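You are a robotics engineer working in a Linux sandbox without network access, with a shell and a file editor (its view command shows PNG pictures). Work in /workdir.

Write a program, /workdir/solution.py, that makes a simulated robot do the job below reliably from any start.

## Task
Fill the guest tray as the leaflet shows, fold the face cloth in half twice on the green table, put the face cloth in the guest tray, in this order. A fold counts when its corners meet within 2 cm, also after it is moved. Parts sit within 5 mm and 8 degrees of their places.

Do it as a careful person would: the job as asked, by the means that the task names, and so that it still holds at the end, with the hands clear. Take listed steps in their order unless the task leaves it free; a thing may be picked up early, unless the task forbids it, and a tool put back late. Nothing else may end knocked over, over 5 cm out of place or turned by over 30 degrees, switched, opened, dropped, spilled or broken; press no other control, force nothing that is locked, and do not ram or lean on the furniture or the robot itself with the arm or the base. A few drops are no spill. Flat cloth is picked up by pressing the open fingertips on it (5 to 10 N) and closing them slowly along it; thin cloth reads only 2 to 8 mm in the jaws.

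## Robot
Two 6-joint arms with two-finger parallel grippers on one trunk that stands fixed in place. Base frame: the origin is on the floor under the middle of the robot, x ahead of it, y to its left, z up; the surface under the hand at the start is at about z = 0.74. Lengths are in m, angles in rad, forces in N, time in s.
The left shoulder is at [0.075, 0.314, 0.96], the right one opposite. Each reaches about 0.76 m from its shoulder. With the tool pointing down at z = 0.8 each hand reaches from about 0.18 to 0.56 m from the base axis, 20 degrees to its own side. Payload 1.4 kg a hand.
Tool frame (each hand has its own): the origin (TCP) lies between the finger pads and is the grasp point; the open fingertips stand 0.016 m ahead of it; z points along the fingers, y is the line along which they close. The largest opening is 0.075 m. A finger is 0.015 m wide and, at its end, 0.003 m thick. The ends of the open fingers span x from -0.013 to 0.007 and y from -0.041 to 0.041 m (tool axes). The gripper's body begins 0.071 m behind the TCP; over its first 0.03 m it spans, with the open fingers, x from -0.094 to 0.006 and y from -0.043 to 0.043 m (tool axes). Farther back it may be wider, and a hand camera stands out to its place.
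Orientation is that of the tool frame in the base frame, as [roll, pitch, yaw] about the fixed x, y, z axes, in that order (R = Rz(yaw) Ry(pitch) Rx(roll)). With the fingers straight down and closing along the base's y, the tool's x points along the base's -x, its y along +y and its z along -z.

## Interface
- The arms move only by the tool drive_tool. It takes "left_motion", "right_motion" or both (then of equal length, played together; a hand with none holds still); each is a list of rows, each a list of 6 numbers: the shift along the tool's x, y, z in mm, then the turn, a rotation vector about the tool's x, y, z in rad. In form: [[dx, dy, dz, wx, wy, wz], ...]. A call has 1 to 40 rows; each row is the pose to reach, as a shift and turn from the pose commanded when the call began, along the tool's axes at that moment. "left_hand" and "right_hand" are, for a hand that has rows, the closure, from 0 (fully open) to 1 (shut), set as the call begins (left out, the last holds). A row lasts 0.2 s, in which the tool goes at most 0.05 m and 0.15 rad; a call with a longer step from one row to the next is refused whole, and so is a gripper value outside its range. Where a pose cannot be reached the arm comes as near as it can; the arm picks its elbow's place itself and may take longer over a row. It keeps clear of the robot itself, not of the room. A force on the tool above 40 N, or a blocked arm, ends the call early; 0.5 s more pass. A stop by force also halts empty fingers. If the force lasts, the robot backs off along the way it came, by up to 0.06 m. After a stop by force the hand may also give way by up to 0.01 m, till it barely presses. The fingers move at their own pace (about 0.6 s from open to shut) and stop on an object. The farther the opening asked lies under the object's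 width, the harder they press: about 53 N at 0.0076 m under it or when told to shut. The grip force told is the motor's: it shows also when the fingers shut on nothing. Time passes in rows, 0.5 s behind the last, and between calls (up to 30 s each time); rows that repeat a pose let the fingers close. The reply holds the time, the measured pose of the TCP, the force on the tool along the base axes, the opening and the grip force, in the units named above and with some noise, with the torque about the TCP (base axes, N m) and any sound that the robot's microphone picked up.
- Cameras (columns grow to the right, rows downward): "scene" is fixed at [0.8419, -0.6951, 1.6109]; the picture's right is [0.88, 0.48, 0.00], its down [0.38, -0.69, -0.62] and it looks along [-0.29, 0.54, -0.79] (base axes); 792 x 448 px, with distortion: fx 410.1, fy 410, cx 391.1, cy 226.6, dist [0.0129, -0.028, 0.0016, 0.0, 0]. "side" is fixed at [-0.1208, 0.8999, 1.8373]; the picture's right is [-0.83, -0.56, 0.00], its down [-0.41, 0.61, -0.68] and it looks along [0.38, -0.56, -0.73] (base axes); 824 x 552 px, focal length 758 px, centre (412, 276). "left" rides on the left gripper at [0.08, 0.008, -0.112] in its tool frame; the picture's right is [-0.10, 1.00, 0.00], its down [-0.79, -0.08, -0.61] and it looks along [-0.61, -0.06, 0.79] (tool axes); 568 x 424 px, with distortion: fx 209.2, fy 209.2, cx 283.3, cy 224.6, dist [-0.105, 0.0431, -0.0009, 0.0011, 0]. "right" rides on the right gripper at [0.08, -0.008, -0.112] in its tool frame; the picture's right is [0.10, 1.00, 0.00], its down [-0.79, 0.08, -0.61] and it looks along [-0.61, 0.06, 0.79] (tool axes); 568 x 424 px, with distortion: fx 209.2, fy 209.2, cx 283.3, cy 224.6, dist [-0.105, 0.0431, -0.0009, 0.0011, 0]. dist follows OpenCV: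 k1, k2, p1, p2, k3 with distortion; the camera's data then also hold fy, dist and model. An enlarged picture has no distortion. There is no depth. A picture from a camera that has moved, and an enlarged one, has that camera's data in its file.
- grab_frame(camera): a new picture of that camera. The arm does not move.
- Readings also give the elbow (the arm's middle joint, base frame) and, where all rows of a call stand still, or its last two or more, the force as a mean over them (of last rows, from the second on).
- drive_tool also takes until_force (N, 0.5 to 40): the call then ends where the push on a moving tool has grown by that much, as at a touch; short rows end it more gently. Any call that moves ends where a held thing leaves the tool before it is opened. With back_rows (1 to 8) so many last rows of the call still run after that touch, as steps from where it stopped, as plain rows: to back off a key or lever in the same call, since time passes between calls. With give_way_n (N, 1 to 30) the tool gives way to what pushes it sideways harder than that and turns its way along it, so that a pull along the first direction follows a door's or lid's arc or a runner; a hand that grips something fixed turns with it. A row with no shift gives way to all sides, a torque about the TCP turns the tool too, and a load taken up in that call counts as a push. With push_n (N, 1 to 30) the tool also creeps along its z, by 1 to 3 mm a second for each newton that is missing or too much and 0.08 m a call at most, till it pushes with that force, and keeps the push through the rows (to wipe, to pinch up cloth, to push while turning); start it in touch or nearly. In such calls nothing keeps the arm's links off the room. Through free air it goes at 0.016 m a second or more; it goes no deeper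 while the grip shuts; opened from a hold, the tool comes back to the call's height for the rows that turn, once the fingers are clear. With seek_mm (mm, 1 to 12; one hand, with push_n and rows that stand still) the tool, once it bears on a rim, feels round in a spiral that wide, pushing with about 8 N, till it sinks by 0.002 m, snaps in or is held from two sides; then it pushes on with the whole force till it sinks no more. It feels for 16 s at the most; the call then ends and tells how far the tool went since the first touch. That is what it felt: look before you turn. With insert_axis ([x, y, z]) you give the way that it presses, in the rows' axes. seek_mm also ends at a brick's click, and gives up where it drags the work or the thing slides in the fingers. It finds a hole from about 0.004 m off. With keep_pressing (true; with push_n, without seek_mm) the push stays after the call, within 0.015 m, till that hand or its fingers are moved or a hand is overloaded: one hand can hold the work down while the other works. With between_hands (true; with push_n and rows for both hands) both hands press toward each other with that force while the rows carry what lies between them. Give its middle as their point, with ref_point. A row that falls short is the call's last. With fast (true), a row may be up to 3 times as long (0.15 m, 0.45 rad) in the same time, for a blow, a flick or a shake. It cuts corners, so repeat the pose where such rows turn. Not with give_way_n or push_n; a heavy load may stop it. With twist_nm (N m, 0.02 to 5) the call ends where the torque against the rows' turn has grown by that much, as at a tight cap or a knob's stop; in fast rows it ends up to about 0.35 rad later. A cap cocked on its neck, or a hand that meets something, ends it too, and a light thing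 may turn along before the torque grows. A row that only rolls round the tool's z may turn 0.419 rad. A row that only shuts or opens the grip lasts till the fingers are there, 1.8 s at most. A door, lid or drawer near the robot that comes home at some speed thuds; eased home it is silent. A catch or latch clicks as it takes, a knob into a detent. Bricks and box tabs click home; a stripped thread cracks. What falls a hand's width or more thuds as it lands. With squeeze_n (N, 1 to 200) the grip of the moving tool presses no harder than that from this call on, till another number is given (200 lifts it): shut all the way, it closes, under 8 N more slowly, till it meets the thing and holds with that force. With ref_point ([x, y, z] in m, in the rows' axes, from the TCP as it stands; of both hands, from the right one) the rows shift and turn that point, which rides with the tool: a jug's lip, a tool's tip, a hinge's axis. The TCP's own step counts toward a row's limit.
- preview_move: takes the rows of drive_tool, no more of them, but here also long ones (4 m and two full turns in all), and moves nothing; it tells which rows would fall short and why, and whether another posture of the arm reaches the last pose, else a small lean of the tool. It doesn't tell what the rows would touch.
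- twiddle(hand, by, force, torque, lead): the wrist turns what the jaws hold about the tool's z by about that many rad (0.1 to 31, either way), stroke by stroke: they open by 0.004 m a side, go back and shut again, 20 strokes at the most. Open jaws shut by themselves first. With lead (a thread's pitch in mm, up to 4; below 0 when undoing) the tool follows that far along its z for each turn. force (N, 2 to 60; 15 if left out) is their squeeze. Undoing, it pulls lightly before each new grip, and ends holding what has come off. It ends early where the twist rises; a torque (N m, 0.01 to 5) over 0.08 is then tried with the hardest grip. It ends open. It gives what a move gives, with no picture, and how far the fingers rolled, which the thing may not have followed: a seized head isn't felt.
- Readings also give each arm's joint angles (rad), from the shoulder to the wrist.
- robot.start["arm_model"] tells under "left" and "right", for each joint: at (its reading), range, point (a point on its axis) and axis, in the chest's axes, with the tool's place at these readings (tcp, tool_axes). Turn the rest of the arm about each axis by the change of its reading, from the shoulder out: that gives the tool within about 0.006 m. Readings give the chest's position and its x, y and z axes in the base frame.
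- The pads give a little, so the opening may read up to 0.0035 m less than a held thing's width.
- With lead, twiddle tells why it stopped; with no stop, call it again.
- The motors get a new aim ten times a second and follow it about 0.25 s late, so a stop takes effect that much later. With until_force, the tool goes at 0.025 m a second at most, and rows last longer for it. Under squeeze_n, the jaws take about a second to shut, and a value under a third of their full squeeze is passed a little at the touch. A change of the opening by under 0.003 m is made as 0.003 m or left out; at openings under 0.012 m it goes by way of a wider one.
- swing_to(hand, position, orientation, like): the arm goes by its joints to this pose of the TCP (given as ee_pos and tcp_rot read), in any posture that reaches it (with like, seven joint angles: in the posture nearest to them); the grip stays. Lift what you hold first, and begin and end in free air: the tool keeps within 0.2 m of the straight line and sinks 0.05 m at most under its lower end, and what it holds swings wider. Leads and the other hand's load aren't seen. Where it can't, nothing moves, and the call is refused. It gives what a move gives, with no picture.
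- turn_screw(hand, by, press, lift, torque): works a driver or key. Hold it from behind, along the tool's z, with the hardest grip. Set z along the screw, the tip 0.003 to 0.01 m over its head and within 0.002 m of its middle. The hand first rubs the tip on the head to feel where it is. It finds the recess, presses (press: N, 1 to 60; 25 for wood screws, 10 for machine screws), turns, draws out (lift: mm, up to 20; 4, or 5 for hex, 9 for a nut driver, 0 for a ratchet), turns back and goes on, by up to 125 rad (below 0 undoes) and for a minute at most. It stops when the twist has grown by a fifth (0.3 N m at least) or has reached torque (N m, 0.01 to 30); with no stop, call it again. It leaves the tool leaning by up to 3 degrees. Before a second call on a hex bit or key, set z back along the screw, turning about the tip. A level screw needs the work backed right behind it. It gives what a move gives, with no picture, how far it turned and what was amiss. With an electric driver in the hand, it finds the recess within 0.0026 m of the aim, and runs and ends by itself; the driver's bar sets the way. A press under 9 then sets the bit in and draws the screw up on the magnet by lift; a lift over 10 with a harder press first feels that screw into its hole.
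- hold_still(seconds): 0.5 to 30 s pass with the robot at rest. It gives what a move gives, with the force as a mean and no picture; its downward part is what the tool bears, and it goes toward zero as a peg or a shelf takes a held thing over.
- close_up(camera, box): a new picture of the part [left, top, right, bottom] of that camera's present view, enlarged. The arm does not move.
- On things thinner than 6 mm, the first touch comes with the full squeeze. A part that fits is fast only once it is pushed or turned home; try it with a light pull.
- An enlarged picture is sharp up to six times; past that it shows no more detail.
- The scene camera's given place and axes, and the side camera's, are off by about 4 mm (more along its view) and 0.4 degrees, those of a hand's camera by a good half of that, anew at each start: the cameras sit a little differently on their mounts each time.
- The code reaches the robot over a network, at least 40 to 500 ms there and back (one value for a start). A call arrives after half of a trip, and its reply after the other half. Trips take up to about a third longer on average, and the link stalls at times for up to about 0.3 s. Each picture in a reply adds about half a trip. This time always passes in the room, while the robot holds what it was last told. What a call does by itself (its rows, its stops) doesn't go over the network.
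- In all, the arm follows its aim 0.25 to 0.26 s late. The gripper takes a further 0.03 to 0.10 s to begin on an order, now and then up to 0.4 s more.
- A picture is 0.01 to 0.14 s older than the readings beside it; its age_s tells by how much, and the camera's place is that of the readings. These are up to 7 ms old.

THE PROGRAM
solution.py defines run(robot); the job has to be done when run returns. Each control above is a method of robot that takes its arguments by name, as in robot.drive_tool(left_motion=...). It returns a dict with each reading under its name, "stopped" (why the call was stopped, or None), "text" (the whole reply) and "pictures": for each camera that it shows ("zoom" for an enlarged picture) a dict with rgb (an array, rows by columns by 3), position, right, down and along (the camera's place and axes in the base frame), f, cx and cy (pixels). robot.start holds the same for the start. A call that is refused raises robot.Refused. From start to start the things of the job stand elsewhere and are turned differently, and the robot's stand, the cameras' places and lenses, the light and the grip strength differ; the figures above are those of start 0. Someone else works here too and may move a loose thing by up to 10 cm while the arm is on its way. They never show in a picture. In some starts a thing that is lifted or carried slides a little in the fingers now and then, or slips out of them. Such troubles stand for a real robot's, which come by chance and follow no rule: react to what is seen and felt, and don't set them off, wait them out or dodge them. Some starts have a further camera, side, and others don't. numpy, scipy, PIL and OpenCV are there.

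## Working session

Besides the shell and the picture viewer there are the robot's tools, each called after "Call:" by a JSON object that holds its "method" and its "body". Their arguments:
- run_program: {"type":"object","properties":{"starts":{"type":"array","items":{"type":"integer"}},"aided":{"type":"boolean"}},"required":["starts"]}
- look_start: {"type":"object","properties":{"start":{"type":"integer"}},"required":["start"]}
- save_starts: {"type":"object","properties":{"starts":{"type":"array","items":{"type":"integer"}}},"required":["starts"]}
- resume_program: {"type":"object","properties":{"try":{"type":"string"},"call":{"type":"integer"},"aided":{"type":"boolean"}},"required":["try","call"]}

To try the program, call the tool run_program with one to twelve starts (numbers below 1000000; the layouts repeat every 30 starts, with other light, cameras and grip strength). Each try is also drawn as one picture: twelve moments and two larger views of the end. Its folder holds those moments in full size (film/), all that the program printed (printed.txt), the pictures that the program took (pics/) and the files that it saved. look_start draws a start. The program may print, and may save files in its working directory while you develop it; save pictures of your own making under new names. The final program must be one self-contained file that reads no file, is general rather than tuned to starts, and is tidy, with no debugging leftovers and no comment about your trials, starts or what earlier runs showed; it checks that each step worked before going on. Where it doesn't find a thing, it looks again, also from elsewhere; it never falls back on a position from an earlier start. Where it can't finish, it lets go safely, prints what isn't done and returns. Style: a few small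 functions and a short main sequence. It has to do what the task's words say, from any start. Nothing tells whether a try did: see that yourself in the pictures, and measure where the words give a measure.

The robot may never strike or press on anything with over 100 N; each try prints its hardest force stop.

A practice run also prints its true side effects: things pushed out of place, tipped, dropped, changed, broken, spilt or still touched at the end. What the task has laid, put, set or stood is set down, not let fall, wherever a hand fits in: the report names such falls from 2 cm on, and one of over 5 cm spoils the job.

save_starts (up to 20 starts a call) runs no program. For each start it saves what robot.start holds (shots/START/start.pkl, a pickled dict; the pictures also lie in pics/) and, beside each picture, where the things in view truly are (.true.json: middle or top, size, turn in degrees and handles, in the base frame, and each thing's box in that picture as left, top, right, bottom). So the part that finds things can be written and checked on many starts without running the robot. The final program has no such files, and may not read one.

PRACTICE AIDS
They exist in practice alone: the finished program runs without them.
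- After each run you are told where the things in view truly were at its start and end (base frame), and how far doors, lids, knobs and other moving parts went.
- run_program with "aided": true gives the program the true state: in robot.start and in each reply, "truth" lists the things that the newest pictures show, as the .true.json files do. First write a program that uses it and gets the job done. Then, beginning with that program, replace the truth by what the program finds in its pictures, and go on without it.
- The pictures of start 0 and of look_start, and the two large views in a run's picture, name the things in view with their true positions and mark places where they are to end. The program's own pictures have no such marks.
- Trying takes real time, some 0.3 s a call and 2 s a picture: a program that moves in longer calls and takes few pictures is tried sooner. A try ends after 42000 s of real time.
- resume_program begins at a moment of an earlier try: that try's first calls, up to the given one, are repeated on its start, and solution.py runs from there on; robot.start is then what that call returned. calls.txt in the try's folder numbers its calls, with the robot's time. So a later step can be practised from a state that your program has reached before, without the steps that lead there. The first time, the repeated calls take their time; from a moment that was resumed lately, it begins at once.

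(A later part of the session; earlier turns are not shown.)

```bash
cd /workdir; cat src/outline.py src/handle.py src/spread.py
```

```text
# ------------------------------------------------------- the cloth's outline

SIDE, CELL = 0.3, 0.002
CLOTH_LOOKOUTS = {"left": (0.25, 0.26, 0.98, 0, -0.1, 0), "right": (0.9, 0.32, 1.0, 0, 0.05, 0)}


def is_purple(c):
    blueness = c[..., 1] + 0.5 * np.minimum(c[..., 0], 0.3) - 0.1 * np.clip(c[..., 2], -1.5, 0.5)
    return ramp(blueness, 0.3, 0.54) * band(c[..., 0], 0.03, 0.1, 0.5, 0.65)


def cloth_outline(scene, shots, height):
    """The outline, anticlockwise, of what looks like cloth at this height in every shot that sees it."""
    spans = [np.arange(-size / 2 - 0.04, size / 2 + 0.04, CELL) for size in scene.table.size]
    cells = scene.table.world(at_level(np.stack(np.meshgrid(*spans), -1), height))
    votes = np.full(cells.shape[:2], 2.0, np.float32)
    for shot in shots:
        if shot.position[0] > scene.leaflet.place.value[0]:
            shot.hide(scene.leaflet.corners(), 0.008)
        pixels = shot.project(cells)
        votes = np.where(shot.open(pixels), np.minimum(votes, sample(shot.painted(is_purple), pixels)), votes)
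    mask = cv2.GaussianBlur(votes % 2, (0, 0), 1.0) > 0.5
    loops = cv2.findContours(mask.astype(np.uint8), cv2.RETR_EXTERNAL, cv2.CHAIN_APPROX_NONE)[0]
    if max(map(cv2.contourArea, loops), default=0) < 0.06 * (SIDE / CELL) ** 2:
        raise Trouble("the cloth is not found")
    loop = max(loops, key=cv2.contourArea)[::-1, 0]
    return along_loop(cells[loop[:, 1], loop[:, 0], :2], CELL)[0]


def see_cloth(scene, height=0.003):
    """The cloth's outline from the scene camera and from both hands."""
    rig = scene.rig
    make_way(scene)
    shots = [scene.overview()]
    rig.swing({arm: lookout(arm, *CLOTH_LOOKOUTS[arm.side]) for arm in rig.arms}, gaps={arm: 0.0 for arm in rig.arms})
    rig.rest()
    shots += [rig.look(arm) for arm in rig.arms]
    rig.swing({arm: arm.parked for arm in rig.arms})
    scene.find_tray_again(shots)
    scene.heap, scene.outline = None, cloth_outline(scene, shots, height)
    dev_outline(scene.outline, "seen")
    return scene.outline


def confirm_outline(scene, arm):
    """Make sure that a hand's camera finds cloth all along the inside of the last outline."""
    shot = scene.rig.look(arm)
    inside = scene.outline + 0.012 * leftwards(unit(np.roll(scene.outline, -5, 0) - np.roll(scene.outline, 5, 0)))
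    pixels = shot.project(at_level(inside, TABLE_Z + 0.004))
    if np.mean(is_table(shot.colours(pixels)) * shot.open(pixels)) > 0.15:
        raise Trouble("the cloth is not where it was")


def share_open(outline):
    return cv2.contourArea(outline.astype(np.float32)) / SIDE ** 2


def leftwards(way):
    return np.asarray(way)[..., 1::-1] * [-1, 1]


def angle_of(way):
    return np.arctan2(way[..., 1], way[..., 0])


def nearest(outline, point):
    return outline[np.linalg.norm(outline - point, axis=1).argmin()]


def quadrangle(outline):
    """Where the four straight sides of an outline meet, anticlockwise from the near right."""
    corners = cv2.boxPoints(cv2.minAreaRect(outline.astype(np.float32))).astype(float)
    normals = unit(leftwards(np.roll(corners, -1, 0) - corners))
    offsets = np.sum(normals * corners, 1)
    for width in (0.012, 0.006, 0.004):
        misses = outline @ normals.T - offsets
        for i in range(4):
            weights = (np.abs(misses).argmin(1) == i) / (1 + (misses[:, i] / width) ** 2) ** 2 + 1e-9
            normal = np.linalg.eigh(np.cov(outline.T, aweights=weights))[1][:, 0]
            if abs(normal @ normals[i]) > 0.9:
                normals[i] = normal * np.sign(normal @ normals[i])
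            offsets[i] = np.average(outline @ normals[i], weights=weights)
    corners = np.array([np.linalg.solve(normals[[i - 1, i]], offsets[[i - 1, i]]) for i in range(4)])
    return np.roll(corners, -corners.sum(1).argmin(), 0)


def side_lengths(corners):
    return np.linalg.norm(np.roll(corners, -1, 0) - corners, axis=1)


def shortfalls(outline, corners):
    """How far the outline stays from each corner."""
    return np.array([np.linalg.norm(nearest(outline, corner) - corner) for corner in corners])


def straight_edges(outline):
    """The ends of the outline's long straight stretches, and how much each end looks like a corner of the cloth."""
    def bend(reach):
        ahead, behind = (np.roll(outline, int(k * reach / CELL), 0) - outline for k in (-1, 1))
        return wrap(angle_of(ahead) - angle_of(-behind))
    wide, sharp = bend(0.05), bend(0.016)
    likeness = band(wide, 1.0, 1.4, 1.8, 2.3) * ramp(sharp, 0.7, 1.2)
    ends = np.flatnonzero((sharp + wide == ndimage.maximum_filter1d(sharp + wide, 25, mode="wrap")) & (sharp + wide > 0.7))
    ends = np.r_[ends, np.flatnonzero((wide == ndimage.minimum_filter1d(wide, 25, mode="wrap")) & (wide < -0.5))]
    for i, j in itertools.permutations(ends, 2):
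        stretch = np.roll(outline, -i, 0)[:(j - i) % len(outline) + 1]
        length = np.linalg.norm(stretch[-1] - stretch[0])
        bulge = np.abs((stretch - stretch[0]) @ leftwards(unit(stretch[-1] - stretch[0]))).max()
        if 0.22 < length < 0.37 and bulge < 0.008 + 0.04 * length:
            yield outline[[i, j]], likeness[[i, j]]


def sight_corner(scene, arm, guess, along, inward, height):
    """Where a hand's camera sees a corner of the cloth whose edges run the given ways."""
    shot = scene.rig.look(arm, at_level(guess + ring(0.08, 8), TABLE_Z))
    steps = np.stack(np.meshgrid(*[np.arange(-80, 81) / 1000] * 2), -1)
    grid = guess + steps @ [along, inward]
    pixels = shot.project(at_level(grid, TABLE_Z + height))
    votes = (2 * sample(shot.painted(is_purple), pixels) - 1) * shot.open(pixels)
    depth = steps[50:-50, 50:-50].min(-1)
    pattern = np.sign(depth) * (np.abs(depth) < 0.0075)
    scores = cv2.filter2D(votes, -1, pattern / np.abs(pattern).sum(), borderType=cv2.BORDER_CONSTANT)
    corner = grid.reshape(-1, 2)[scores.argmax()]
    log("corner", guess, corner, scores.max(), dev_cloth())
    dev_note("corner")
    if scores.max() < 0.5:
        raise Trouble("a corner of the cloth is not seen")
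    return corner


# -------------------------------------------------------- handling the cloth

TOE = np.array([0.002, 0.0, TIP])
STIFFNESS = np.array([90, 90, 90, 18, 14, 14])
NIP_SQUEEZE, EMPTY, WIDEST_ROLL = 25, 0.0007, 1.8


def tips_at(spot, height, axes):
    """The tool's pose that has the fingertips at a height over a spot of the table."""
    return at_level(spot, TABLE_Z + height) - axes @ TOE, axes


def tips(pose):
    return pose[0] + pose[1] @ TOE


def shifted(pose, way):
    return pose[0] + at_level(way, 0.0), pose[1]


def within_reach(arm, pose):
    """The pose, leaned outwards or inwards about the fingertips as far as the arm needs to reach it."""
    aside = turn(2, arm.bearing(tips(pose)))[:, 1]
    for lean in sorted(np.arange(-0.9, 1.7, 0.04), key=abs):
        leaned = tips_at(tips(pose), tips(pose)[2] - TABLE_Z, spin(-lean * aside) @ pose[1])
        q = arm.solve(*leaned, 0.12)
        if q is not None and arm.leeway(q) > 0.003:
            return leaned
    raise Trouble("a pose is out of reach")


def reaching(arm, spot, height, heading, lean=0.0):
    """The tool's pose over a spot that comes nearest to a heading and an outward lean."""
    roll = np.clip(heading - arm.bearing(spot), -WIDEST_ROLL, WIDEST_ROLL)
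    return within_reach(arm, tips_at(spot, height, hand_axes(arm.bearing(spot), lean, roll)))


def heading_of(arm, pose):
    """Where the hand's camera faces, as an angle near the arm's bearing."""
    return arm.bearing(pose[0]) + wrap(angle_of(pose[1][:, 1]) - np.pi / 2 - arm.bearing(pose[0]))


def footings(scene, arm, spot, across, gap):
    """The rating and the tool's pose for each way that the fingertips can stand level on a spot."""
    for way, lean in itertools.product((1, -1), (0.05, -0.2, 0.28, -0.42, 0.5, 0.7, 0.88)):
        pose = tips_at(spot, 0, hand_axes(angle_of(way * leftwards(across)), lean))
        rating = ease(arm, pose, np.array([0.05, 0.05, 0.15, 0.05, 0.05, 0.05]))
        if rating is not None:
            rating -= lean ** 2 + crowding(scene, arm, lifted(pose, 0.003), None, gap)
            if rating > -np.inf:
                yield rating, pose


def is_free(scene, ways):
    """Whether the arms can go through equally many poses together and meet nothing but the table top."""
    ways = spaced({arm: [way[0], *way] for arm, way in ways.items()}, 0.05, 0.2)
    paths = {arm: [arm.solve(*pose, 0.01) for pose in way] for arm, way in ways.items()}
    if any(q is None for path in paths.values() for q in path):
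        dev_why("reach", [[i for i, q in enumerate(path) if q is None] for path in paths.values()])
        return False
    for arm, path in paths.items():
        other = scene.rig.other(arm)
        for i, q in enumerate(path):
            room = scene.room(arm, q, 0.03, neighbour=other.bulk(paths[other][i] if other in paths else other.goal))
            room[0, 1] = np.inf
            if room.min() < 0:
                dev_why(arm.side, i, len(path), np.unravel_index(room.argmin(), room.shape), room.min())
                return False
    return True


def pressing(arm, pose, force):
    """The posture to aim at for the fingertips to press down with a force at this pose."""
    q = arm.solve(*pose)
    if q is None:
        raise Trouble("a pose is out of reach")
    levers = jacobian(arm.side, q)
    lift = levers[2] + np.cross(levers[3:].T, pose[1] @ TOE)[:, 2]
    return np.clip(q - force * lift / STIFFNESS, *arm.limits.T)


def hover(scene, poses, gap):
    for arm, pose in poses.items():
        travel(scene, arm, arm.solve(*lifted(pose, HOVER)), max(gap, 1e-4))


def touch_down(scene, poses, force):
    """Press the hovering fingertips on the cloth at poses on the table; gives the poses at which they have met it."""
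    rig = scene.rig
    rig.follow({arm: [lifted(pose, 0.03)] * 3 for arm, pose in poses.items()}, 0.07)
    for arm, pose in poses.items():
        rig.settle(arm, lifted(pose, 0.03)[0], 0.0025, weights=(1, 1, 0.2), rounds=2)
    rig.follow({arm: [lifted(arm.aim(), -0.03)] * 2 for arm in poses}, 0.06)
    poses = {arm: lifted(pose, arm.pose()[0][2] - pose[0][2] - 0.002) for arm, pose in poses.items()}
    rig.play({arm: [pressing(arm, pose, share * force) for share in (0.5, 1, 1)] for arm, pose in poses.items()})
    log("pressed", [((tips(pose) - TABLE_Z * UP) * 1000, (tips(arm.pose()) - tips(pose)) * 1000, DEV["last"][arm.side + "_wrist_force"]) for arm, pose in poses.items()])
    return poses


def rub(scene, poses, shifts, force, rows, **grip):
    """Move pressing fingertips evenly along the table."""
    shares = [*np.linspace(0, 1, rows + 1)[1:], 1, 1]
    scene.rig.play({arm: [pressing(arm, shifted(pose, share * shifts[arm]), force) for share in shares]
                    for arm, pose in poses.items()}, **grip)
    return {arm: shifted(pose, shifts[arm]) for arm, pose in poses.items()}


def nip(scene, poses, shifts, force=6):
    """Pinch up the cloth, shifting the hands as they close for one finger to stay; gives the points that are held."""
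    poses = touch_down(scene, poses, force)
    poses = rub(scene, poses, shifts, force, 4, gaps={arm: 0.0 for arm in poses}, squeeze=NIP_SQUEEZE)
    log("shut", [(arm.gap * 1000, (tips(arm.pose()) - tips(pose)) * 1000) for arm, pose in poses.items()])
    held = {arm: tips(arm.pose())[:2] for arm in poses}
    carry(scene, {arm: [lifted(pose, 0.005), lifted(pose, 0.025)] for arm, pose in poses.items()})
    return held


def carry(scene, ways, speed=0.14):
    """Move the hands that hold the cloth."""
    scene.rig.follow(ways, speed)
    if min(arm.gap for arm in ways) < EMPTY:
        raise Trouble("the cloth is not in the fingers")


def lift_off(scene, arms):
    try:
        scene.rig.follow({arm: [lifted(arm.pose(), 0.015), reaching(arm, tips(arm.pose()), 0.09, heading_of(arm, arm.pose()))]
                          for arm in arms}, 0.1)
    except Trouble:
        scene.rig.swing({arm: arm.q - [0, 0.2, 0, 0, 0, 0] for arm in arms})


def release(scene, arms):
    scene.rig.grip({arm: 0.04 for arm in arms})
    lift_off(scene, arms)


def set_down(scene, poses, inward, height):
    """Bring pinched points down at poses on the table, drawing the cloth straight behind them, and let go."""
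    carry(scene, {arm: [lifted(shifted(pose, 0.012 * inward), height + 0.035), *[lifted(pose, height + 0.014)] * 3]
                  for arm, pose in poses.items()}, 0.06)
    for arm, pose in poses.items():
        scene.rig.settle(arm, lifted(pose, height + 0.014)[0], 0.002, weights=(1, 1, 0.3))
    scene.rig.follow({arm: [lifted(arm.aim(), pose[0][2] + height - arm.pose()[0][2])] * 2 for arm, pose in poses.items()}, 0.05)
    log("set down", [(arm.pose()[0] - pose[0]) * 1000 for arm, pose in poses.items()])
    release(scene, poses)


def let_go(scene):
    """After a mishap, lower what the hands still hold of the cloth on to the work place and take them away."""
    def holds(arm):
        return EMPTY < arm.gap < 0.028 and tips(arm.pose())[2] > TABLE_Z + 0.05
    for arm in sorted(scene.rig.arms[::-1], key=holds):
        spot, heading = tips(arm.pose()), heading_of(arm, arm.pose())
        with contextlib.suppress(Trouble):
            if holds(arm) and not holds(scene.rig.other(arm)):
                make_way(scene, arm)
                stages = [(0.1, spot[2] - TABLE_Z), *np.linspace((0.13, spot[2] - TABLE_Z), (0.18, 0.035), 5)]
                way = [reaching(arm, work_place(scene) + [ahead, 0], height, heading) for ahead, height in stages]
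                while way and not is_free(scene, {arm: way}):
                    way.pop()
                scene.rig.follow({arm: [arm.aim(), *way]})
        with contextlib.suppress(Trouble):
            scene.rig.grip({arm: 0.045})
            if tips(arm.pose())[2] < TABLE_Z + 0.07:
                lift_off(scene, [arm])


def best_footing(scene, spot, across, gap, shift):
    """The arm and the tool's pose that are best for pressing on a spot and moving on from there."""
    options = [(rating, arm, pose) for arm in scene.rig.arms for rating, pose in footings(scene, arm, spot, across, gap)
               if is_free(scene, {arm: [pose, shifted(pose, shift), lifted(shifted(pose, shift), 0.03)]})]
    if not options:
        raise Trouble("the cloth is out of reach")
    return max(options, key=first)[1:]


def smooth_out(scene, spot, way):
    """Hold the cloth down at a spot with one finger while the other strokes it the given way."""
    arm, pose = best_footing(scene, spot, way, OPENING, way * OPENING / 2)
    tilted = tips_at(spot, 0, spin(at_level(leftwards(way), 0.0) * -0.05) @ pose[1])
    hover(scene, {arm: tilted}, 0)
    poses = touch_down(scene, {arm: tilted}, 3)
    for gap in np.linspace(0, OPENING, 4)[1:]:
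        poses = rub(scene, poses, {arm: way * OPENING / 6}, 3, 1, gaps={arm: gap})
    lift_off(scene, [arm])


# ------------------------------------------------------- spreading the cloth

NIP_GAP, BITE = 0.042, 0.032
# How far ahead of the work place and how high the hands go while they lay a hanging cloth down.
LAY_OUTWARDS = np.array([(-0.02, 0.33), (0.01, 0.265), (0.09, 0.19), (0.18, 0.11), (0.23, 0.065), (0.275, 0.025), (0.3, 0.009)])
LAY_INWARDS = np.array([(0.36, 0.33), (0.33, 0.265), (0.25, 0.19), (0.16, 0.11), (0.11, 0.065), (0.065, 0.025), (0.03, 0.009)])


def work_place(scene):
    """The middle of the near edge of a free square beside the tray."""
    beside = scene.tray.world(Tray.corners)[:, 1].max() + 0.045 + SIDE / 2
    return np.array([max(scene.table.place.value[0] - Table.size[0] / 2 + 0.015, 0.26), max(beside, 0.12)])


def corner_nips(scene, arm, corner, along, inward):
    """The rating, the tool's pose, the closing shift and the point that is held, for each way to pinch a corner."""
    diagonal = unit(along + inward)
    for across, merit in ((diagonal, 0.5), (along, 0), (inward, 0)):
        held = corner + BITE * unit(across + diagonal)
        for rating, pose in footings(scene, arm, held - across * NIP_GAP / 2, across, NIP_GAP):
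            yield rating + merit, pose, across * 0.4 * NIP_GAP, held


def laying_ways(scene, nips, span, course, lean):
    """The poses that take two pinched points up, square them to the robot and lay the cloth down behind them."""
    left, right = (nips[arm][3] for arm in scene.rig.arms)
    swerve = wrap(np.pi / 2 - angle_of(left - right))
    stages = [(1, work_place(scene) + [ahead, 0], height) for ahead, height in course]
    stages = [(share, stages[0][1], height) for share, height in ((0, 0.1), (0.25, 0.22), (0.5, 0.29), (0.75, 0.33))] + stages
    ways = {}
    for arm, (_, pose, shift, _) in nips.items():
        ways[arm] = [lifted(shifted(pose, shift), 0.03)]
        for share, goal, height in stages:
            half = SIDES[arm.side] * (share * span * unit(left - right) + (1 - share) * (left - right)) / 2
            spot = share * goal + (1 - share) * (left + right) / 2 + turn(2, share * swerve)[:2, :2] @ half
            ways[arm].append(reaching(arm, spot, height, heading_of(arm, pose) + share * swerve, lean))
    return ways


def plan_laying(scene, ends, courses, whole=False):
    """The poses and shifts that pinch the ends of an edge and the ways on along the course for a near or a far edge, or None."""
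    along = unit(ends[1] - ends[0])
    options = []
    for arms in (scene.rig.arms, scene.rig.arms[::-1]):
        swerve = wrap(-SIDES[arms[0].side] * np.pi / 2 - angle_of(along))
        choices = [list(corner_nips(scene, arm, end, sign * along, leftwards(along)))
                   for arm, end, sign in zip(arms, ends, (1, -1))] if abs(swerve) < 2.1 else [[]]
        for pair in itertools.product(*choices):
            twists = [abs(heading_of(arm, n[1]) + swerve - arm.bearing(work_place(scene) + [0.15, 0])) for arm, n in zip(arms, pair)]
            rating = pair[0][0] + pair[1][0] - np.sum(ramp(np.array(twists), 1.4, 3)) * 2
            options.append((rating, dict(zip(arms, pair)), courses[arms[0] is scene.rig.right]))
    options = (option for option in sorted(options, key=first, reverse=True)
               if is_free(scene, {arm: [n[1], lifted(n[1], HOVER)] for arm, n in option[1].items()}))
    for _, nips, course in itertools.islice(options, 25):
        span = np.linalg.norm(np.subtract(*[n[3] for n in nips.values()]))
        span += SIDE - 0.004 - np.linalg.norm(ends[1] - ends[0]) if whole else -TUNE["slack"]
        for lean in (0, 0.4, 0.8):
            with contextlib.suppress(Trouble):
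                ways = laying_ways(scene, nips, span, course, lean)
                if is_free(scene, ways):
                    log("laying", ends, course[0], "span", span, lean, [(arm.side, n[0], n[2]) for arm, n in nips.items()])
                    return {arm: n[1] for arm, n in nips.items()}, {arm: n[2] for arm, n in nips.items()}, ways
    return None


def lay_by_edge(scene, outline, known, last, turn_over):
    """Lift the cloth by a long straight stretch, best an edge of its own, and lay it down; gives where it was let go."""
    rated = []
    for ends, likeness in straight_edges(outline):
        length = np.linalg.norm(ends[1] - ends[0])
        likeness = np.maximum(likeness, [0.7 * any(np.linalg.norm(end - corner) < 0.05 for corner in known) for end in ends])
        again = len(last) == 2 and shortfalls(ends, last).max() < 0.07
        whole = abs(length - SIDE + 0.012) < 0.025 and likeness.min() > 0.3
        rated.append((likeness.sum() + whole - 5 * abs(length - SIDE) - 3 * again, ends, whole))
    log("edges", [(r, e) for r, e, _ in sorted(rated, key=first, reverse=True)[:3]])
    for rating, ends, whole in sorted(rated, key=first, reverse=True)[:3]:
        plan = rating > 0 and plan_laying(scene, ends, (LAY_INWARDS, LAY_OUTWARDS)[::-1 if turn_over else 1], whole)
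        if plan:
            dev_mark(ends)
            poses, shifts, ways = plan
            hover(scene, poses, NIP_GAP)
            nip(scene, poses, shifts)
            carry(scene, ways)
            release(scene, scene.rig.arms)
            return [tips(way[-1])[:2] for way in ways.values()]
    return None


def lay_by_tip(scene, outline, middle):
    """Hang the cloth from an outlying point and lay it down with its lowest corner trailing; gives where it was let go."""
    arm = scene.rig.left
    end = np.minimum(work_place(scene) + [0.14, 0.26], [1, scene.table.place.value[1] + Table.size[1] / 2 - 0.07])
    start = end - [0, 0.42]
    for tip, _ in peaks(outline, np.linalg.norm(outline - middle, axis=1), 8, 0.05):
        inward = unit(outline.mean(0) - tip)
        sides = unit(inward - leftwards(inward)), unit(inward + leftwards(inward))
        for _, pose, shift, held in sorted(corner_nips(scene, arm, tip, *sides), key=first, reverse=True)[:6]:
            stages = [(held, 0.1), ((held + start) / 2, 0.33), (start, 0.43)]
            stages += [(start + share * (end - start), height) for share, height in ((0.2, 0.34), (0.55, 0.18), (0.9, 0.03), (1, 0.012))]
            roll = heading_of(arm, pose) - arm.bearing(held)
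            try:
                way = [reaching(arm, spot, height, arm.bearing(spot) + roll) for spot, height in stages]
            except Trouble:
                continue
            if is_free(scene, {arm: [lifted(pose, 0.03), *way]}):
                dev_mark([tip])
                hover(scene, {arm: pose}, NIP_GAP)
                nip(scene, {arm: pose}, {arm: shift})
                carry(scene, {arm: way}, 0.18)
                release(scene, [arm])
                return [end]
    raise Trouble("the cloth is out of reach")


def spread(scene):
    """Lay the cloth out flat; gives its corners."""
    last, known, best, idle, smoothed = [], [], 0, 0, 0
    for _ in range(16):
        outline = see_cloth(scene)
        square, share = quadrangle(outline), share_open(outline)
        short = shortfalls(outline, square)
        squarish = np.abs(side_lengths(square) - SIDE).max() < 0.025 and share > 0.85
        log("open", share, side_lengths(square), short)
        if squarish and short.max() < 0.011:
            return square
        try:
            if squarish and short.max() < 0.05 and smoothed < 3:
                smoothed += 1
                corner = square[short.argmax()]
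                way = unit(corner - nearest(outline, corner))
                dev_mark([corner - way * (2 * short.max() + 0.015), corner])
                smooth_out(scene, corner - way * (2 * short.max() + 0.015), way)
                continue
            best, idle = (share, 0) if share > best + 0.04 else (best, idle + 1)
            if len(last) == 1:
                known = known + [outline[np.linalg.norm(outline - last[0], axis=1).argmax()]]
            laid = last and idle < 3 and lay_by_edge(scene, outline, known, last, smoothed > 1)
            if not laid:
                laid, best = lay_by_tip(scene, outline, np.mean(last or outline, 0)), 0
            last, known, smoothed = laid, laid if last else [], 0
        except Trouble as trouble:
            log("TROUBLE", trouble)
            let_go(scene)
            last, known = [], []
    raise Trouble("the cloth does not come to lie flat")
```

```bash
cd /workdir; cat src/corners.py src/fold.py exp/cyc.py exp/m1.py; cat mass.sh lg.sh
```

```text
# ------------------------------------------------- the corners of the layers

GRAIN, STROKE = 0.0003, 20


def viewpoints(scene, arm, target, outward, heading, lean):
    """Postures that move a hand's camera, without turning it, round a ring from which it sees a point."""
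    axes = hand_axes(heading, lean)
    eyes = target[:2] + 0.05 * outward + ring(1, 6) * [0.04, 0.085] @ turn(2, heading)[:2, :2].T
    eyes = at_level(eyes, TABLE_Z + max(0.06 + (axes @ (arm.eye[0] - TOE))[2], 0.18))
    right, down, along = ((target - eyes) @ axes @ arm.eye[1]).T
    in_view = (np.abs(right) < 0.95 * along) & (np.abs(down + 0.43 * along) < 0.32 * along)
    postures = [arm.solve(eye - axes @ arm.eye[0], axes, 0.06) for eye in eyes[in_view]]
    return [q for q in postures if q is not None and arm.leeway(q) > 0.006]


def shots_around(scene, target, outward):
    """Close shots of a point from above and from outside."""
    options = []
    for arm, aside, lean in itertools.product(scene.rig.arms, np.arange(-8, 8) * np.pi / 8, np.arange(-6, 9) * 0.1):
        postures = viewpoints(scene, arm, target, outward, angle_of(-outward) + aside, lean)
        options.append((len(postures) - 0.3 * abs(aside) - lean ** 2 - arm.distance(target), arm, postures))
    for _, arm, postures in sorted(options, key=first, reverse=True):
        postures = [q for q in postures if scene.room(arm, q, OPENING).min() > 0.004]
        if len(postures) > 3:
            make_way(scene, arm)
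            for q in postures:
                travel(scene, arm, q, OPENING)
                scene.rig.rest()
                yield scene.rig.look(arm, target + at_level(ring(0.04, 8), 0.0))
                dev_note(DEV["note"], (target[:2] + 0.012 * outward, -outward))
            return
    raise Trouble("a corner of the cloth cannot be looked at")


def stroke(angle, start, end):
    """A filter that averages over a stretch of the ray at this angle."""
    along, aside = np.moveaxis(np.stack(np.meshgrid(*[np.arange(-STROKE, STROKE + 1)] * 2), -1) @ turn(2, angle)[:2, :2], -1, 0)
    weights = np.maximum(1 - np.abs(aside), 0) * (along >= start * STROKE) * (along <= end * STROKE)
    return weights / weights.sum()


def edge_starts(image, seen, angles):
    """For each angle and pixel, how clearly a sharp edge sets out from there; shadows have soft edges."""
    fine, coarse = [np.stack(np.gradient(cv2.GaussianBlur(image, (0, 0), blur), axis=(1, 0))) for blur in (0.8, 2.5)]
    sharp, soft = [np.einsum("iyxc,jyxc->yxij", fine, slopes).reshape(*seen.shape, 4) for slopes in (fine, coarse)]
    grain = 5 * np.median(sharp[seen] @ [1, 0, 0, 1]) + 1e-6
    for angle in angles:
        along, across = [np.outer(way, way).ravel() for way in turn(2, angle)[:2, :2].T.astype(np.float32)]
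        edges = np.maximum(sharp @ (across - 2 * along) - 1.4 * np.maximum(soft @ across, 0), 0) ** 2 / (sharp @ across + 1e-6)
        edges = cv2.dilate((seen * edges / (edges + grain)).astype(np.float32), None)
        near, far, behind = [cv2.filter2D(edges, -1, stroke(angle, *stretch)) for stretch in ((0.1, 0.5), (0.5, 1), (-0.7, -0.2))]
        yield np.minimum(near, far) - 0.5 * behind


def corner_rays(shot, target, sides):
    """The rays to what looks like corners of the cloth with edges along these two ways, and how much it does."""
    grid = target + at_level(np.stack(np.meshgrid(*[np.arange(-0.045, 0.045, GRAIN)] * 2), -1) @ sides, 0.0)
    pixels = shot.project(grid)
    seen = ndimage.minimum_filter(shot.open(pixels), 7)
    if not seen.any():
        return np.zeros((0, 3)), np.zeros(0)
    swerves = np.radians(np.arange(-35, 36, 7))
    starts = np.array(list(edge_starts(np.sqrt(sample(shot.smooth, pixels) + 4), seen, np.r_[swerves, swerves + np.pi / 2])))
    ones, others = np.split(starts, 2)
    square_or_sharper = np.maximum.accumulate(others).take(np.arange(len(swerves)) + 1, 0, mode="clip")
    inside = shot.colours(shot.project(grid + at_level(0.002 * sides.sum(0), 0.0)))
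    cloth = ramp(cv2.blur(ramp(inside[..., 1] + 0.5 * inside[..., 0], 0.05, 0.2), (7, 7)), 0.1, 0.5)
    scores = np.minimum(ones, square_or_sharper).max(0) * cloth
    found = (scores == ndimage.maximum_filter(scores, 11)) & (scores > 0.2)
    return unit(grid[found] - shot.position), scores[found]


def crossings(shots, sightings, level):
    """The points near a level where well scored rays of several shots meet; each ray counts for one point."""
    rays, scores = map(np.concatenate, zip(*sightings))
    views = np.repeat(np.arange(len(shots)), [len(own) for own, _ in sightings])
    across = np.eye(3) - rays[:, :, None] * rays[:, None]
    feet = np.einsum("nij,nj->ni", across, np.array([shot.position for shot in shots])[views])
    i, j = np.nonzero(views[:, None] < views)
    points = np.linalg.solve(across[i] + across[j], (feet[i] + feet[j])[..., None])[..., 0]
    points = points[np.abs(points[:, 2] - level) < 0.03]
    passes = np.exp(-0.5 * np.sum((np.einsum("nij,pj->pni", across, points) - feet) ** 2, -1) / 0.001 ** 2)
    while len(points):
        support = np.mean([(passes * scores)[:, views == view].max(1, initial=0) for view in range(len(shots))], 0)
        if support.max() < 0.3:
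            return
        weights = passes[support.argmax()] * scores
        yield np.linalg.solve(np.tensordot(weights, across, 1), weights @ feet)
        scores = scores * (passes[support.argmax()] < 0.2)


def layer_corners(scene, corners, index, height):
    """The corners of the layers that show at one corner of the folded cloth, from the lowest up."""
    inward = unit(unit(corners[index - 1] - corners[index]) + unit(corners[index - 3] - corners[index]))
    sides = unit(np.array([inward - leftwards(inward), inward + leftwards(inward)]))
    target = at_level(corners[index] + 0.012 * inward, TABLE_Z + height)
    shots = list(shots_around(scene, target, -inward))
    found = list(crossings(shots, [corner_rays(shot, target, sides) for shot in shots], target[2]))
    log(DEV["note"], len(shots), shots[0].arm.side, [(p * 1000).round(1) for p in found])
    return np.array(sorted(found, key=lambda point: point[2]))


# --------------------------------------------------------- folding the cloth

LAY_DOUBLE = np.array([(-0.04, 0.32), (-0.04, 0.31), (-0.04, 0.3), (0, 0.28), (0.06, 0.26), (0.12, 0.228), (0.175, 0.18),
                       (0.205, 0.135), (0.13, 0.125), (0.08, 0.085), (0.065, 0.06), (0.03, 0.012)])
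CARRY_HEIGHT = 0.21
TUNE = dict(slack=0, short=0.0415, out=0.013, tilt=0.6, high=0.09, end=0.033, bite=0.038, w=0.58, drag=0.005, scoop=0.3, force=8, grab=0.06, w2=0.45,
            tilts=(0.19, 0.24, 0.33, 0.5, 0.6), lay=((0.075, 0.21, -0.3), (0.075, 0.12, -0.3), (0.055, 0.08, -0.3), (0.025, 0.045, -0.25), (0, 0.022, -0.2)))


def fold_first(scene, square):
    """Lift the flat cloth by its near corners, lay its far half down, and bring the corners on to the other two."""
    rig, ends = scene.rig, square[[3, 0]]
    edge = unit(ends[1] - ends[0])
    plan = plan_laying(scene, ends, [LAY_DOUBLE] * 2)
    if not plan:
        raise Trouble("the cloth is out of reach")
    poses, shifts, ways = plan
    hover(scene, poses, NIP_GAP)
    errors = [sight_corner(scene, arm, end, SIDES[arm.side] * edge, leftwards(edge), 0.005) - end for arm, end in zip(rig.arms, ends)]
    if np.abs(errors).max() > 0.02:
        raise Trouble("the cloth is not where it was")
    held = nip(scene, {arm: shifted(poses[arm], 0.7 * error) for arm, error in zip(rig.arms, errors)}, shifts)
    ends = ends + 0.7 * np.array(errors)
    carry(scene, {arm: way[:-1] + [way[-2]] * 2 for arm, way in ways.items()})
    corners = [sight_corner(scene, arm, work_place(scene) + [0.02, side * SIDE / 2], [0, -side], [1, 0], 0.003)
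               for arm, side in zip(rig.arms, (1, -1))]
    along = unit(corners[1] - corners[0])
    if abs(np.linalg.norm(corners[1] - corners[0]) - SIDE + 0.003) > 0.012:
        raise Trouble("the lower half of the cloth does not lie flat")
    swerve, goals = turn(2, angle_of(along) - angle_of(ends[1] - ends[0])), {}
    for arm, corner, end in zip(rig.arms, corners, ends):
        # The upper layer is laid a little askew: it will run ahead on the inside of the second fold.
        log("lower", arm.side, corner)
        corner = corner + 0.01 * along + {"left": -0.004, "right": 0.001}[arm.side] * leftwards(along)
        goals[arm] = tips_at(corner + swerve[:2, :2] @ (held[arm] - end), 0, swerve @ poses[arm][1])
        log("goal", arm.side, end, held[arm], corner, tips(goals[arm]))
    set_down(scene, goals, leftwards(along), 0.01)


def scoop(scene, arm, poses, gaps):
    """Pinch up both layers of an edge: the hand tilts as it closes, so that the outer finger stays on the table."""
    hover(scene, {arm: poses[0]}, gaps[0])
    confirm_outline(scene, arm)
    sunk = touch_down(scene, {arm: poses[0]}, TUNE["force"])[arm][0][2] - poses[0][0][2]
    for pose, gap in zip(poses[1:], gaps[1:]):
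        with contextlib.suppress(Slip):
            scene.rig.play({arm: [pressing(arm, lifted(pose, sunk), TUNE["force"])] * 3}, {arm: gap}, NIP_SQUEEZE)
        log("scoop", arm.gap * 1000, (tips(arm.pose()) - tips(pose)) * 1000, DEV["last"][arm.side + "_wrist_force"])


def fold_second(scene, strip):
    """Turn the left end of the strip over on to its right end, in an arc that keeps it taut, and sweep its edge open."""
    (arm, watcher), gaps = scene.rig.arms, (0.062, 0.042, 0.022, 0.0)
    along = unit(strip[:2].mean(0) - strip[2:].mean(0))
    across = leftwards(along)
    held = [TUNE["w"], 1 - TUNE["w"]] @ strip[2:] + TUNE["bite"] * along
    end = [1 - TUNE["w"], TUNE["w"]] @ strip[:2] - TUNE["short"] * along - TUNE["out"] * across
    stages = [(held - along * max(gap, 0.01) / 2, 0, -tilt) for gap, tilt in zip(gaps, (0.07, 0.1, TUNE["scoop"] * 0.65, TUNE["scoop"]))]
    stages += [(held + (end - held) * (1 - np.cos(angle)) / 2, 0.012 + (TUNE["end"] - 0.012) * angle / np.pi + TUNE["high"] * np.sin(angle),
                np.interp(angle, (0.3, 2), (-TUNE["scoop"], TUNE["tilt"]))) for angle in np.linspace(0.1, np.pi, 15)]
    stages += [(end + 0.055 * along, 0.033, 0.35), (end + 0.055 * along, 0.1, 0.2)]
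    make_way(scene, watcher)
    travel(scene, watcher, watcher.solve(*reaching(watcher, strip[0] + [0.04, -0.34], 0.24, 1.0)), 1e-4)
    for most, lean in itertools.product((0.6, 0.45), (0.35, 0.5, 0.2, 0.65)):
        way = tilted_way([(spot, height, min(tilt, most)) for spot, height, tilt in stages], along, 1, lean)
        if all(is_free(scene, {arm: [shifted(pose, slide) for pose in way]}) for slide in (0.004 * along, -0.012 * along - 0.006 * across)):
            log("flip", lean, most)
            corner = sight_corner(scene, watcher, strip[0], across, -along, 0.006)
            scoop(scene, arm, way, gaps)
            log("slide1", sight_corner(scene, watcher, strip[0], across, -along, 0.006) - corner)
            carry(scene, {arm: way[len(gaps):-9]}, 0.12)
            slide = sight_corner(scene, watcher, strip[0], across, -along, 0.006) - corner
            log("slide2", slide)
            way = [shifted(pose, slide) for pose in way[-9:]]
            carry(scene, {arm: way[:-2] + [way[-3]] * 2}, 0.12)
            scene.rig.settle(arm, way[-3][0], 0.003, weights=(1, 1, 0.3), rounds=2)
            dev_zoom(scene, "held")
            scene.rig.grip({arm: 0.04})
            return scene.rig.follow({arm: way[-2:]}, 0.08)
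    raise Trouble("the cloth is out of reach")


def folded_to(scene, depth, height):
    """The corners of the folded cloth, which has to be half as wide as the flat one, and so deep."""
    outline = see_cloth(scene, height)
    corners = quadrangle(outline)
    log("folded", corners, side_lengths(corners), shortfalls(outline, corners))
    if np.abs(side_lengths(corners) - [SIDE / 2, depth] * 2).max() > 0.025 or shortfalls(outline, corners).max() > 0.025:
        raise Trouble("the fold is not neat")
    return corners


def tilted_way(stages, along, side, lean):
    """The tool's poses for stages of spot, height and tilt, with the fingers closing along a direction."""
    across = leftwards(along)
    return [tips_at(spot, height, spin(at_level(across, 0.0) * tilt) @ hand_axes(angle_of(side * across), lean))
            for spot, height, tilt in stages]


def ways_into_bay(scene, arm, pose, side, lean):
    """The rating and the poses of each way to lay the cloth, which hangs from its open edge, into the bay."""
    middle = scene.tray.world([*Tray.bay, 0])[:2]
    for quarter in np.arange(4) * np.pi / 2:
        along = turn(2, scene.tray.place.value[2] + quarter)[:2, 0]
        end = middle + (TUNE["grab"] - SIDE / 4 - TUNE["drag"]) * along
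        way = [tips_at(tips(pose) + 0.03 * unit(pose[1][:, 1] * [side, side, 0]) * -1, height, pose[1]) for height in (0.09, CARRY_HEIGHT)]
        way += tilted_way([(end + back * along, height, tilt) for back, height, tilt in TUNE["lay"]], along, side, lean)
        with contextlib.suppress(Trouble):
            way[:4] = [within_reach(arm, high) for high in way[:4]]
            if ease(arm, way[-1]) is not None and is_free(scene, {arm: [pose, *way]}):
                yield ease(arm, way[-1]) + 0.2 * way[-1][1][:, 1] @ pose[1][:, 1] - 0.2 * np.sin(quarter), way, along


def put_in_bay(scene, packet):
    """Pinch the open edge of the folded cloth and lay it in the tray's bay."""
    arm, gaps = scene.rig.right, (OPENING, 0.058, 0.042, 0.028, 0.0)
    make_way(scene, arm)
    along = unit(packet[2:].mean(0) - packet[:2].mean(0))
    held = [1 - TUNE["w2"], TUNE["w2"]] @ packet[:2] + TUNE["grab"] * along
    stages = [(held - along * max(gap, 0.018) * np.cos(tilt) / 2, 0.007, -tilt) for gap, tilt in zip(gaps, TUNE["tilts"])]
    options = []
    for side, lean in itertools.product((1, -1), (0.05, -0.2, 0.28, -0.42, 0.5)):
        poses = tilted_way(stages, along, side, lean)
        if is_free(scene, {arm: [lifted(poses[0], HOVER), *poses]}):
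            options += [(rating - lean ** 2, poses, side, lean) for rating, _, _ in ways_into_bay(scene, arm, poses[-1], side, lean)]
    if not options:
        raise Trouble("the cloth is out of reach")
    _, poses, side, lean = max(options, key=first)
    log("grab", side, lean)
    scoop(scene, arm, poses, gaps)
    dev_zoom(scene, "held")
    pose = poses[-1]
    for _ in range(3):
        _, way, along = max(ways_into_bay(scene, arm, pose, side, lean), key=first, default=[None] * 3)
        if not way:
            raise Trouble("the bay is out of reach")
        carry(scene, {arm: way[:3]}, 0.1)
        dev_zoom(scene, "carried", 0.15)
        before = scene.tray.world(Tray.corners)
        scene.find_tray_again([scene.overview(), scene.rig.look(arm)])
        if np.abs(scene.tray.world(Tray.corners) - before).max() < 0.008:
            break
    carry(scene, {arm: way[3:] + way[-1:]}, 0.07)
    dev_zoom(scene, "held")
    for gap in (0.035, 0.055, OPENING):
        scene.rig.follow({arm: [shifted(way[-1], -along * (gap - 0.015) / 2)] * 2}, gaps={arm: gap})
    lift_off(scene, [arm])
    log("bay", along, scene.tray.place.value)
    return unit(leftwards(along) - along)


def take_from_bay(scene):
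    """Bring the cloth from the bay back to the work place, high over the parts."""
    arm, middle = scene.rig.right, scene.outline.mean(0)
    options = [option for across in ring(1, 8)[:4] for option in footings(scene, arm, middle, across, OPENING)]
    if not options:
        raise Trouble("the cloth is out of reach")
    pose = lifted(max(options, key=first)[1], Tray.floor + 0.008)
    make_way(scene, arm)
    hover(scene, {arm: pose}, OPENING)
    nip(scene, {arm: pose}, {arm: np.zeros(2)}, 14)
    carry(scene, {arm: [reaching(arm, middle, height, heading_of(arm, pose)) for height in (0.1, 0.25, 0.38)]})
    dev_zoom(scene, "carried", 0.2)
    let_go(scene)
def peek(scene,Q,i,note,h):
    DEV['note']=note; return layer_corners(scene,Q,i,h)
def from_packet(scene,k):
    Q=folded_to(scene,SIDE/2,.012); peek(scene,Q,0,'C2',.014)
    way=put_in_bay(scene,Q); make_way(scene); dev_zoom(scene,'LAID',.14); dev_save(scene,f'bay{k}.pkl')
    o=see_cloth(scene,.018); Q=quadrangle(o); log('folded',Q,side_lengths(Q),shortfalls(o,Q)); i=int((Q@way).argmax()); peek(scene,Q,i,'C3',.02)
    if k<2: peek(scene,Q,(i+1)%4,'C4',.02)
def cycle(scene,k):
    global BITE,NIP_GAP
    Q=spread(scene); log('FLAT',dev_cloth()); dev_save(scene,f'flat{k}.pkl')
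    BITE=TUNE.get('nip',.032); NIP_GAP=BITE+.01
    try: fold_first(scene,Q)
    finally: BITE,NIP_GAP=.032,.042
    make_way(scene); dev_zoom(scene,'FOLD1',.16); dev_save(scene,f'strip{k}.pkl')
    Q=folded_to(scene,SIDE,.006); peek(scene,Q,3,'C1',.008); peek(scene,Q,0,'C0',.008)
    fold_second(scene,Q); make_way(scene); dev_zoom(scene,'FOLD2'); dev_save(scene,f'packet{k}.pkl')
    from_packet(scene,k)
def clear_bay(scene):
    for _ in range(3):
        if not scene.tray.covers(at_level(see_cloth(scene,.012).mean(0),TABLE_Z)): return
        take_from_bay(scene); log('TAKEN',dev_cloth(),[dev_offset(scene,p) for p in scene.parts[2:]])
def guarded(scene,f,*a):
    try: f(scene,*a); return True
    except Trouble as t:
        log('TROUBLE',t); let_go(scene)
def run(robot):
    rig=Rig(Spy(robot)); rng=np.random.default_rng(int(abs(rig.lenses['scene'].position[0])*1e5)+PAR.get('seed',0)); scene=None
    try:
        table,tray,leaflet,shots=survey(rig)
        scene=Scene(rig,table,tray,leaflet)
        for s in shots: s.screen=leaflet
        take_stock(scene,[scene.overview(),shots[2],shots[4],shots[9],shots[11],shots[17]])
        log('MB',dev_mem()); fill_tray(scene); dev_save(scene); TUNE.update(PAR.get('fix',{}))
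        for k in range(PAR['n']):
            if time.time()-DEV['t0']>PAR['limit']*60: break
            for name,v in PAR['vary'].items(): TUNE[name]=v[rng.integers(len(v))]
            log('TUNE',{n:TUNE[n] for n in PAR['vary']},round(time.time()-DEV['t0']))
            if k: guarded(scene,clear_bay)
            guarded(scene,cycle,k)
        make_way(scene); fill_tray(scene)
    except Exception:
        log(traceback.format_exc()); print(traceback.format_exc()[-200:])
    finally:
        dump(scene and dict(table=scene.table.place.value,tray=scene.tray.place.value,leaflet=scene.leaflet.place.value))
#!/bin/bash
# mass.sh mN "k=v" : full-run dev build with PAR
cd /workdir; echo "PAR=dict($2)" > /tmp/par.py; ./mk.sh /tmp/par.py exp/cyc.py exp/$1.py
#!/bin/bash
# lg.sh run from to [width]
awk -v a=$2 -v b=$3 '{c=substr($1,3)+0} /^\[c/{on=(c>=a&&c<=b)} on' /workdir/runs/$1/log.txt | grep -vE "\] (miss|nudge|peer|tray|SAVED) " | cut -c1-${4:-200}
```

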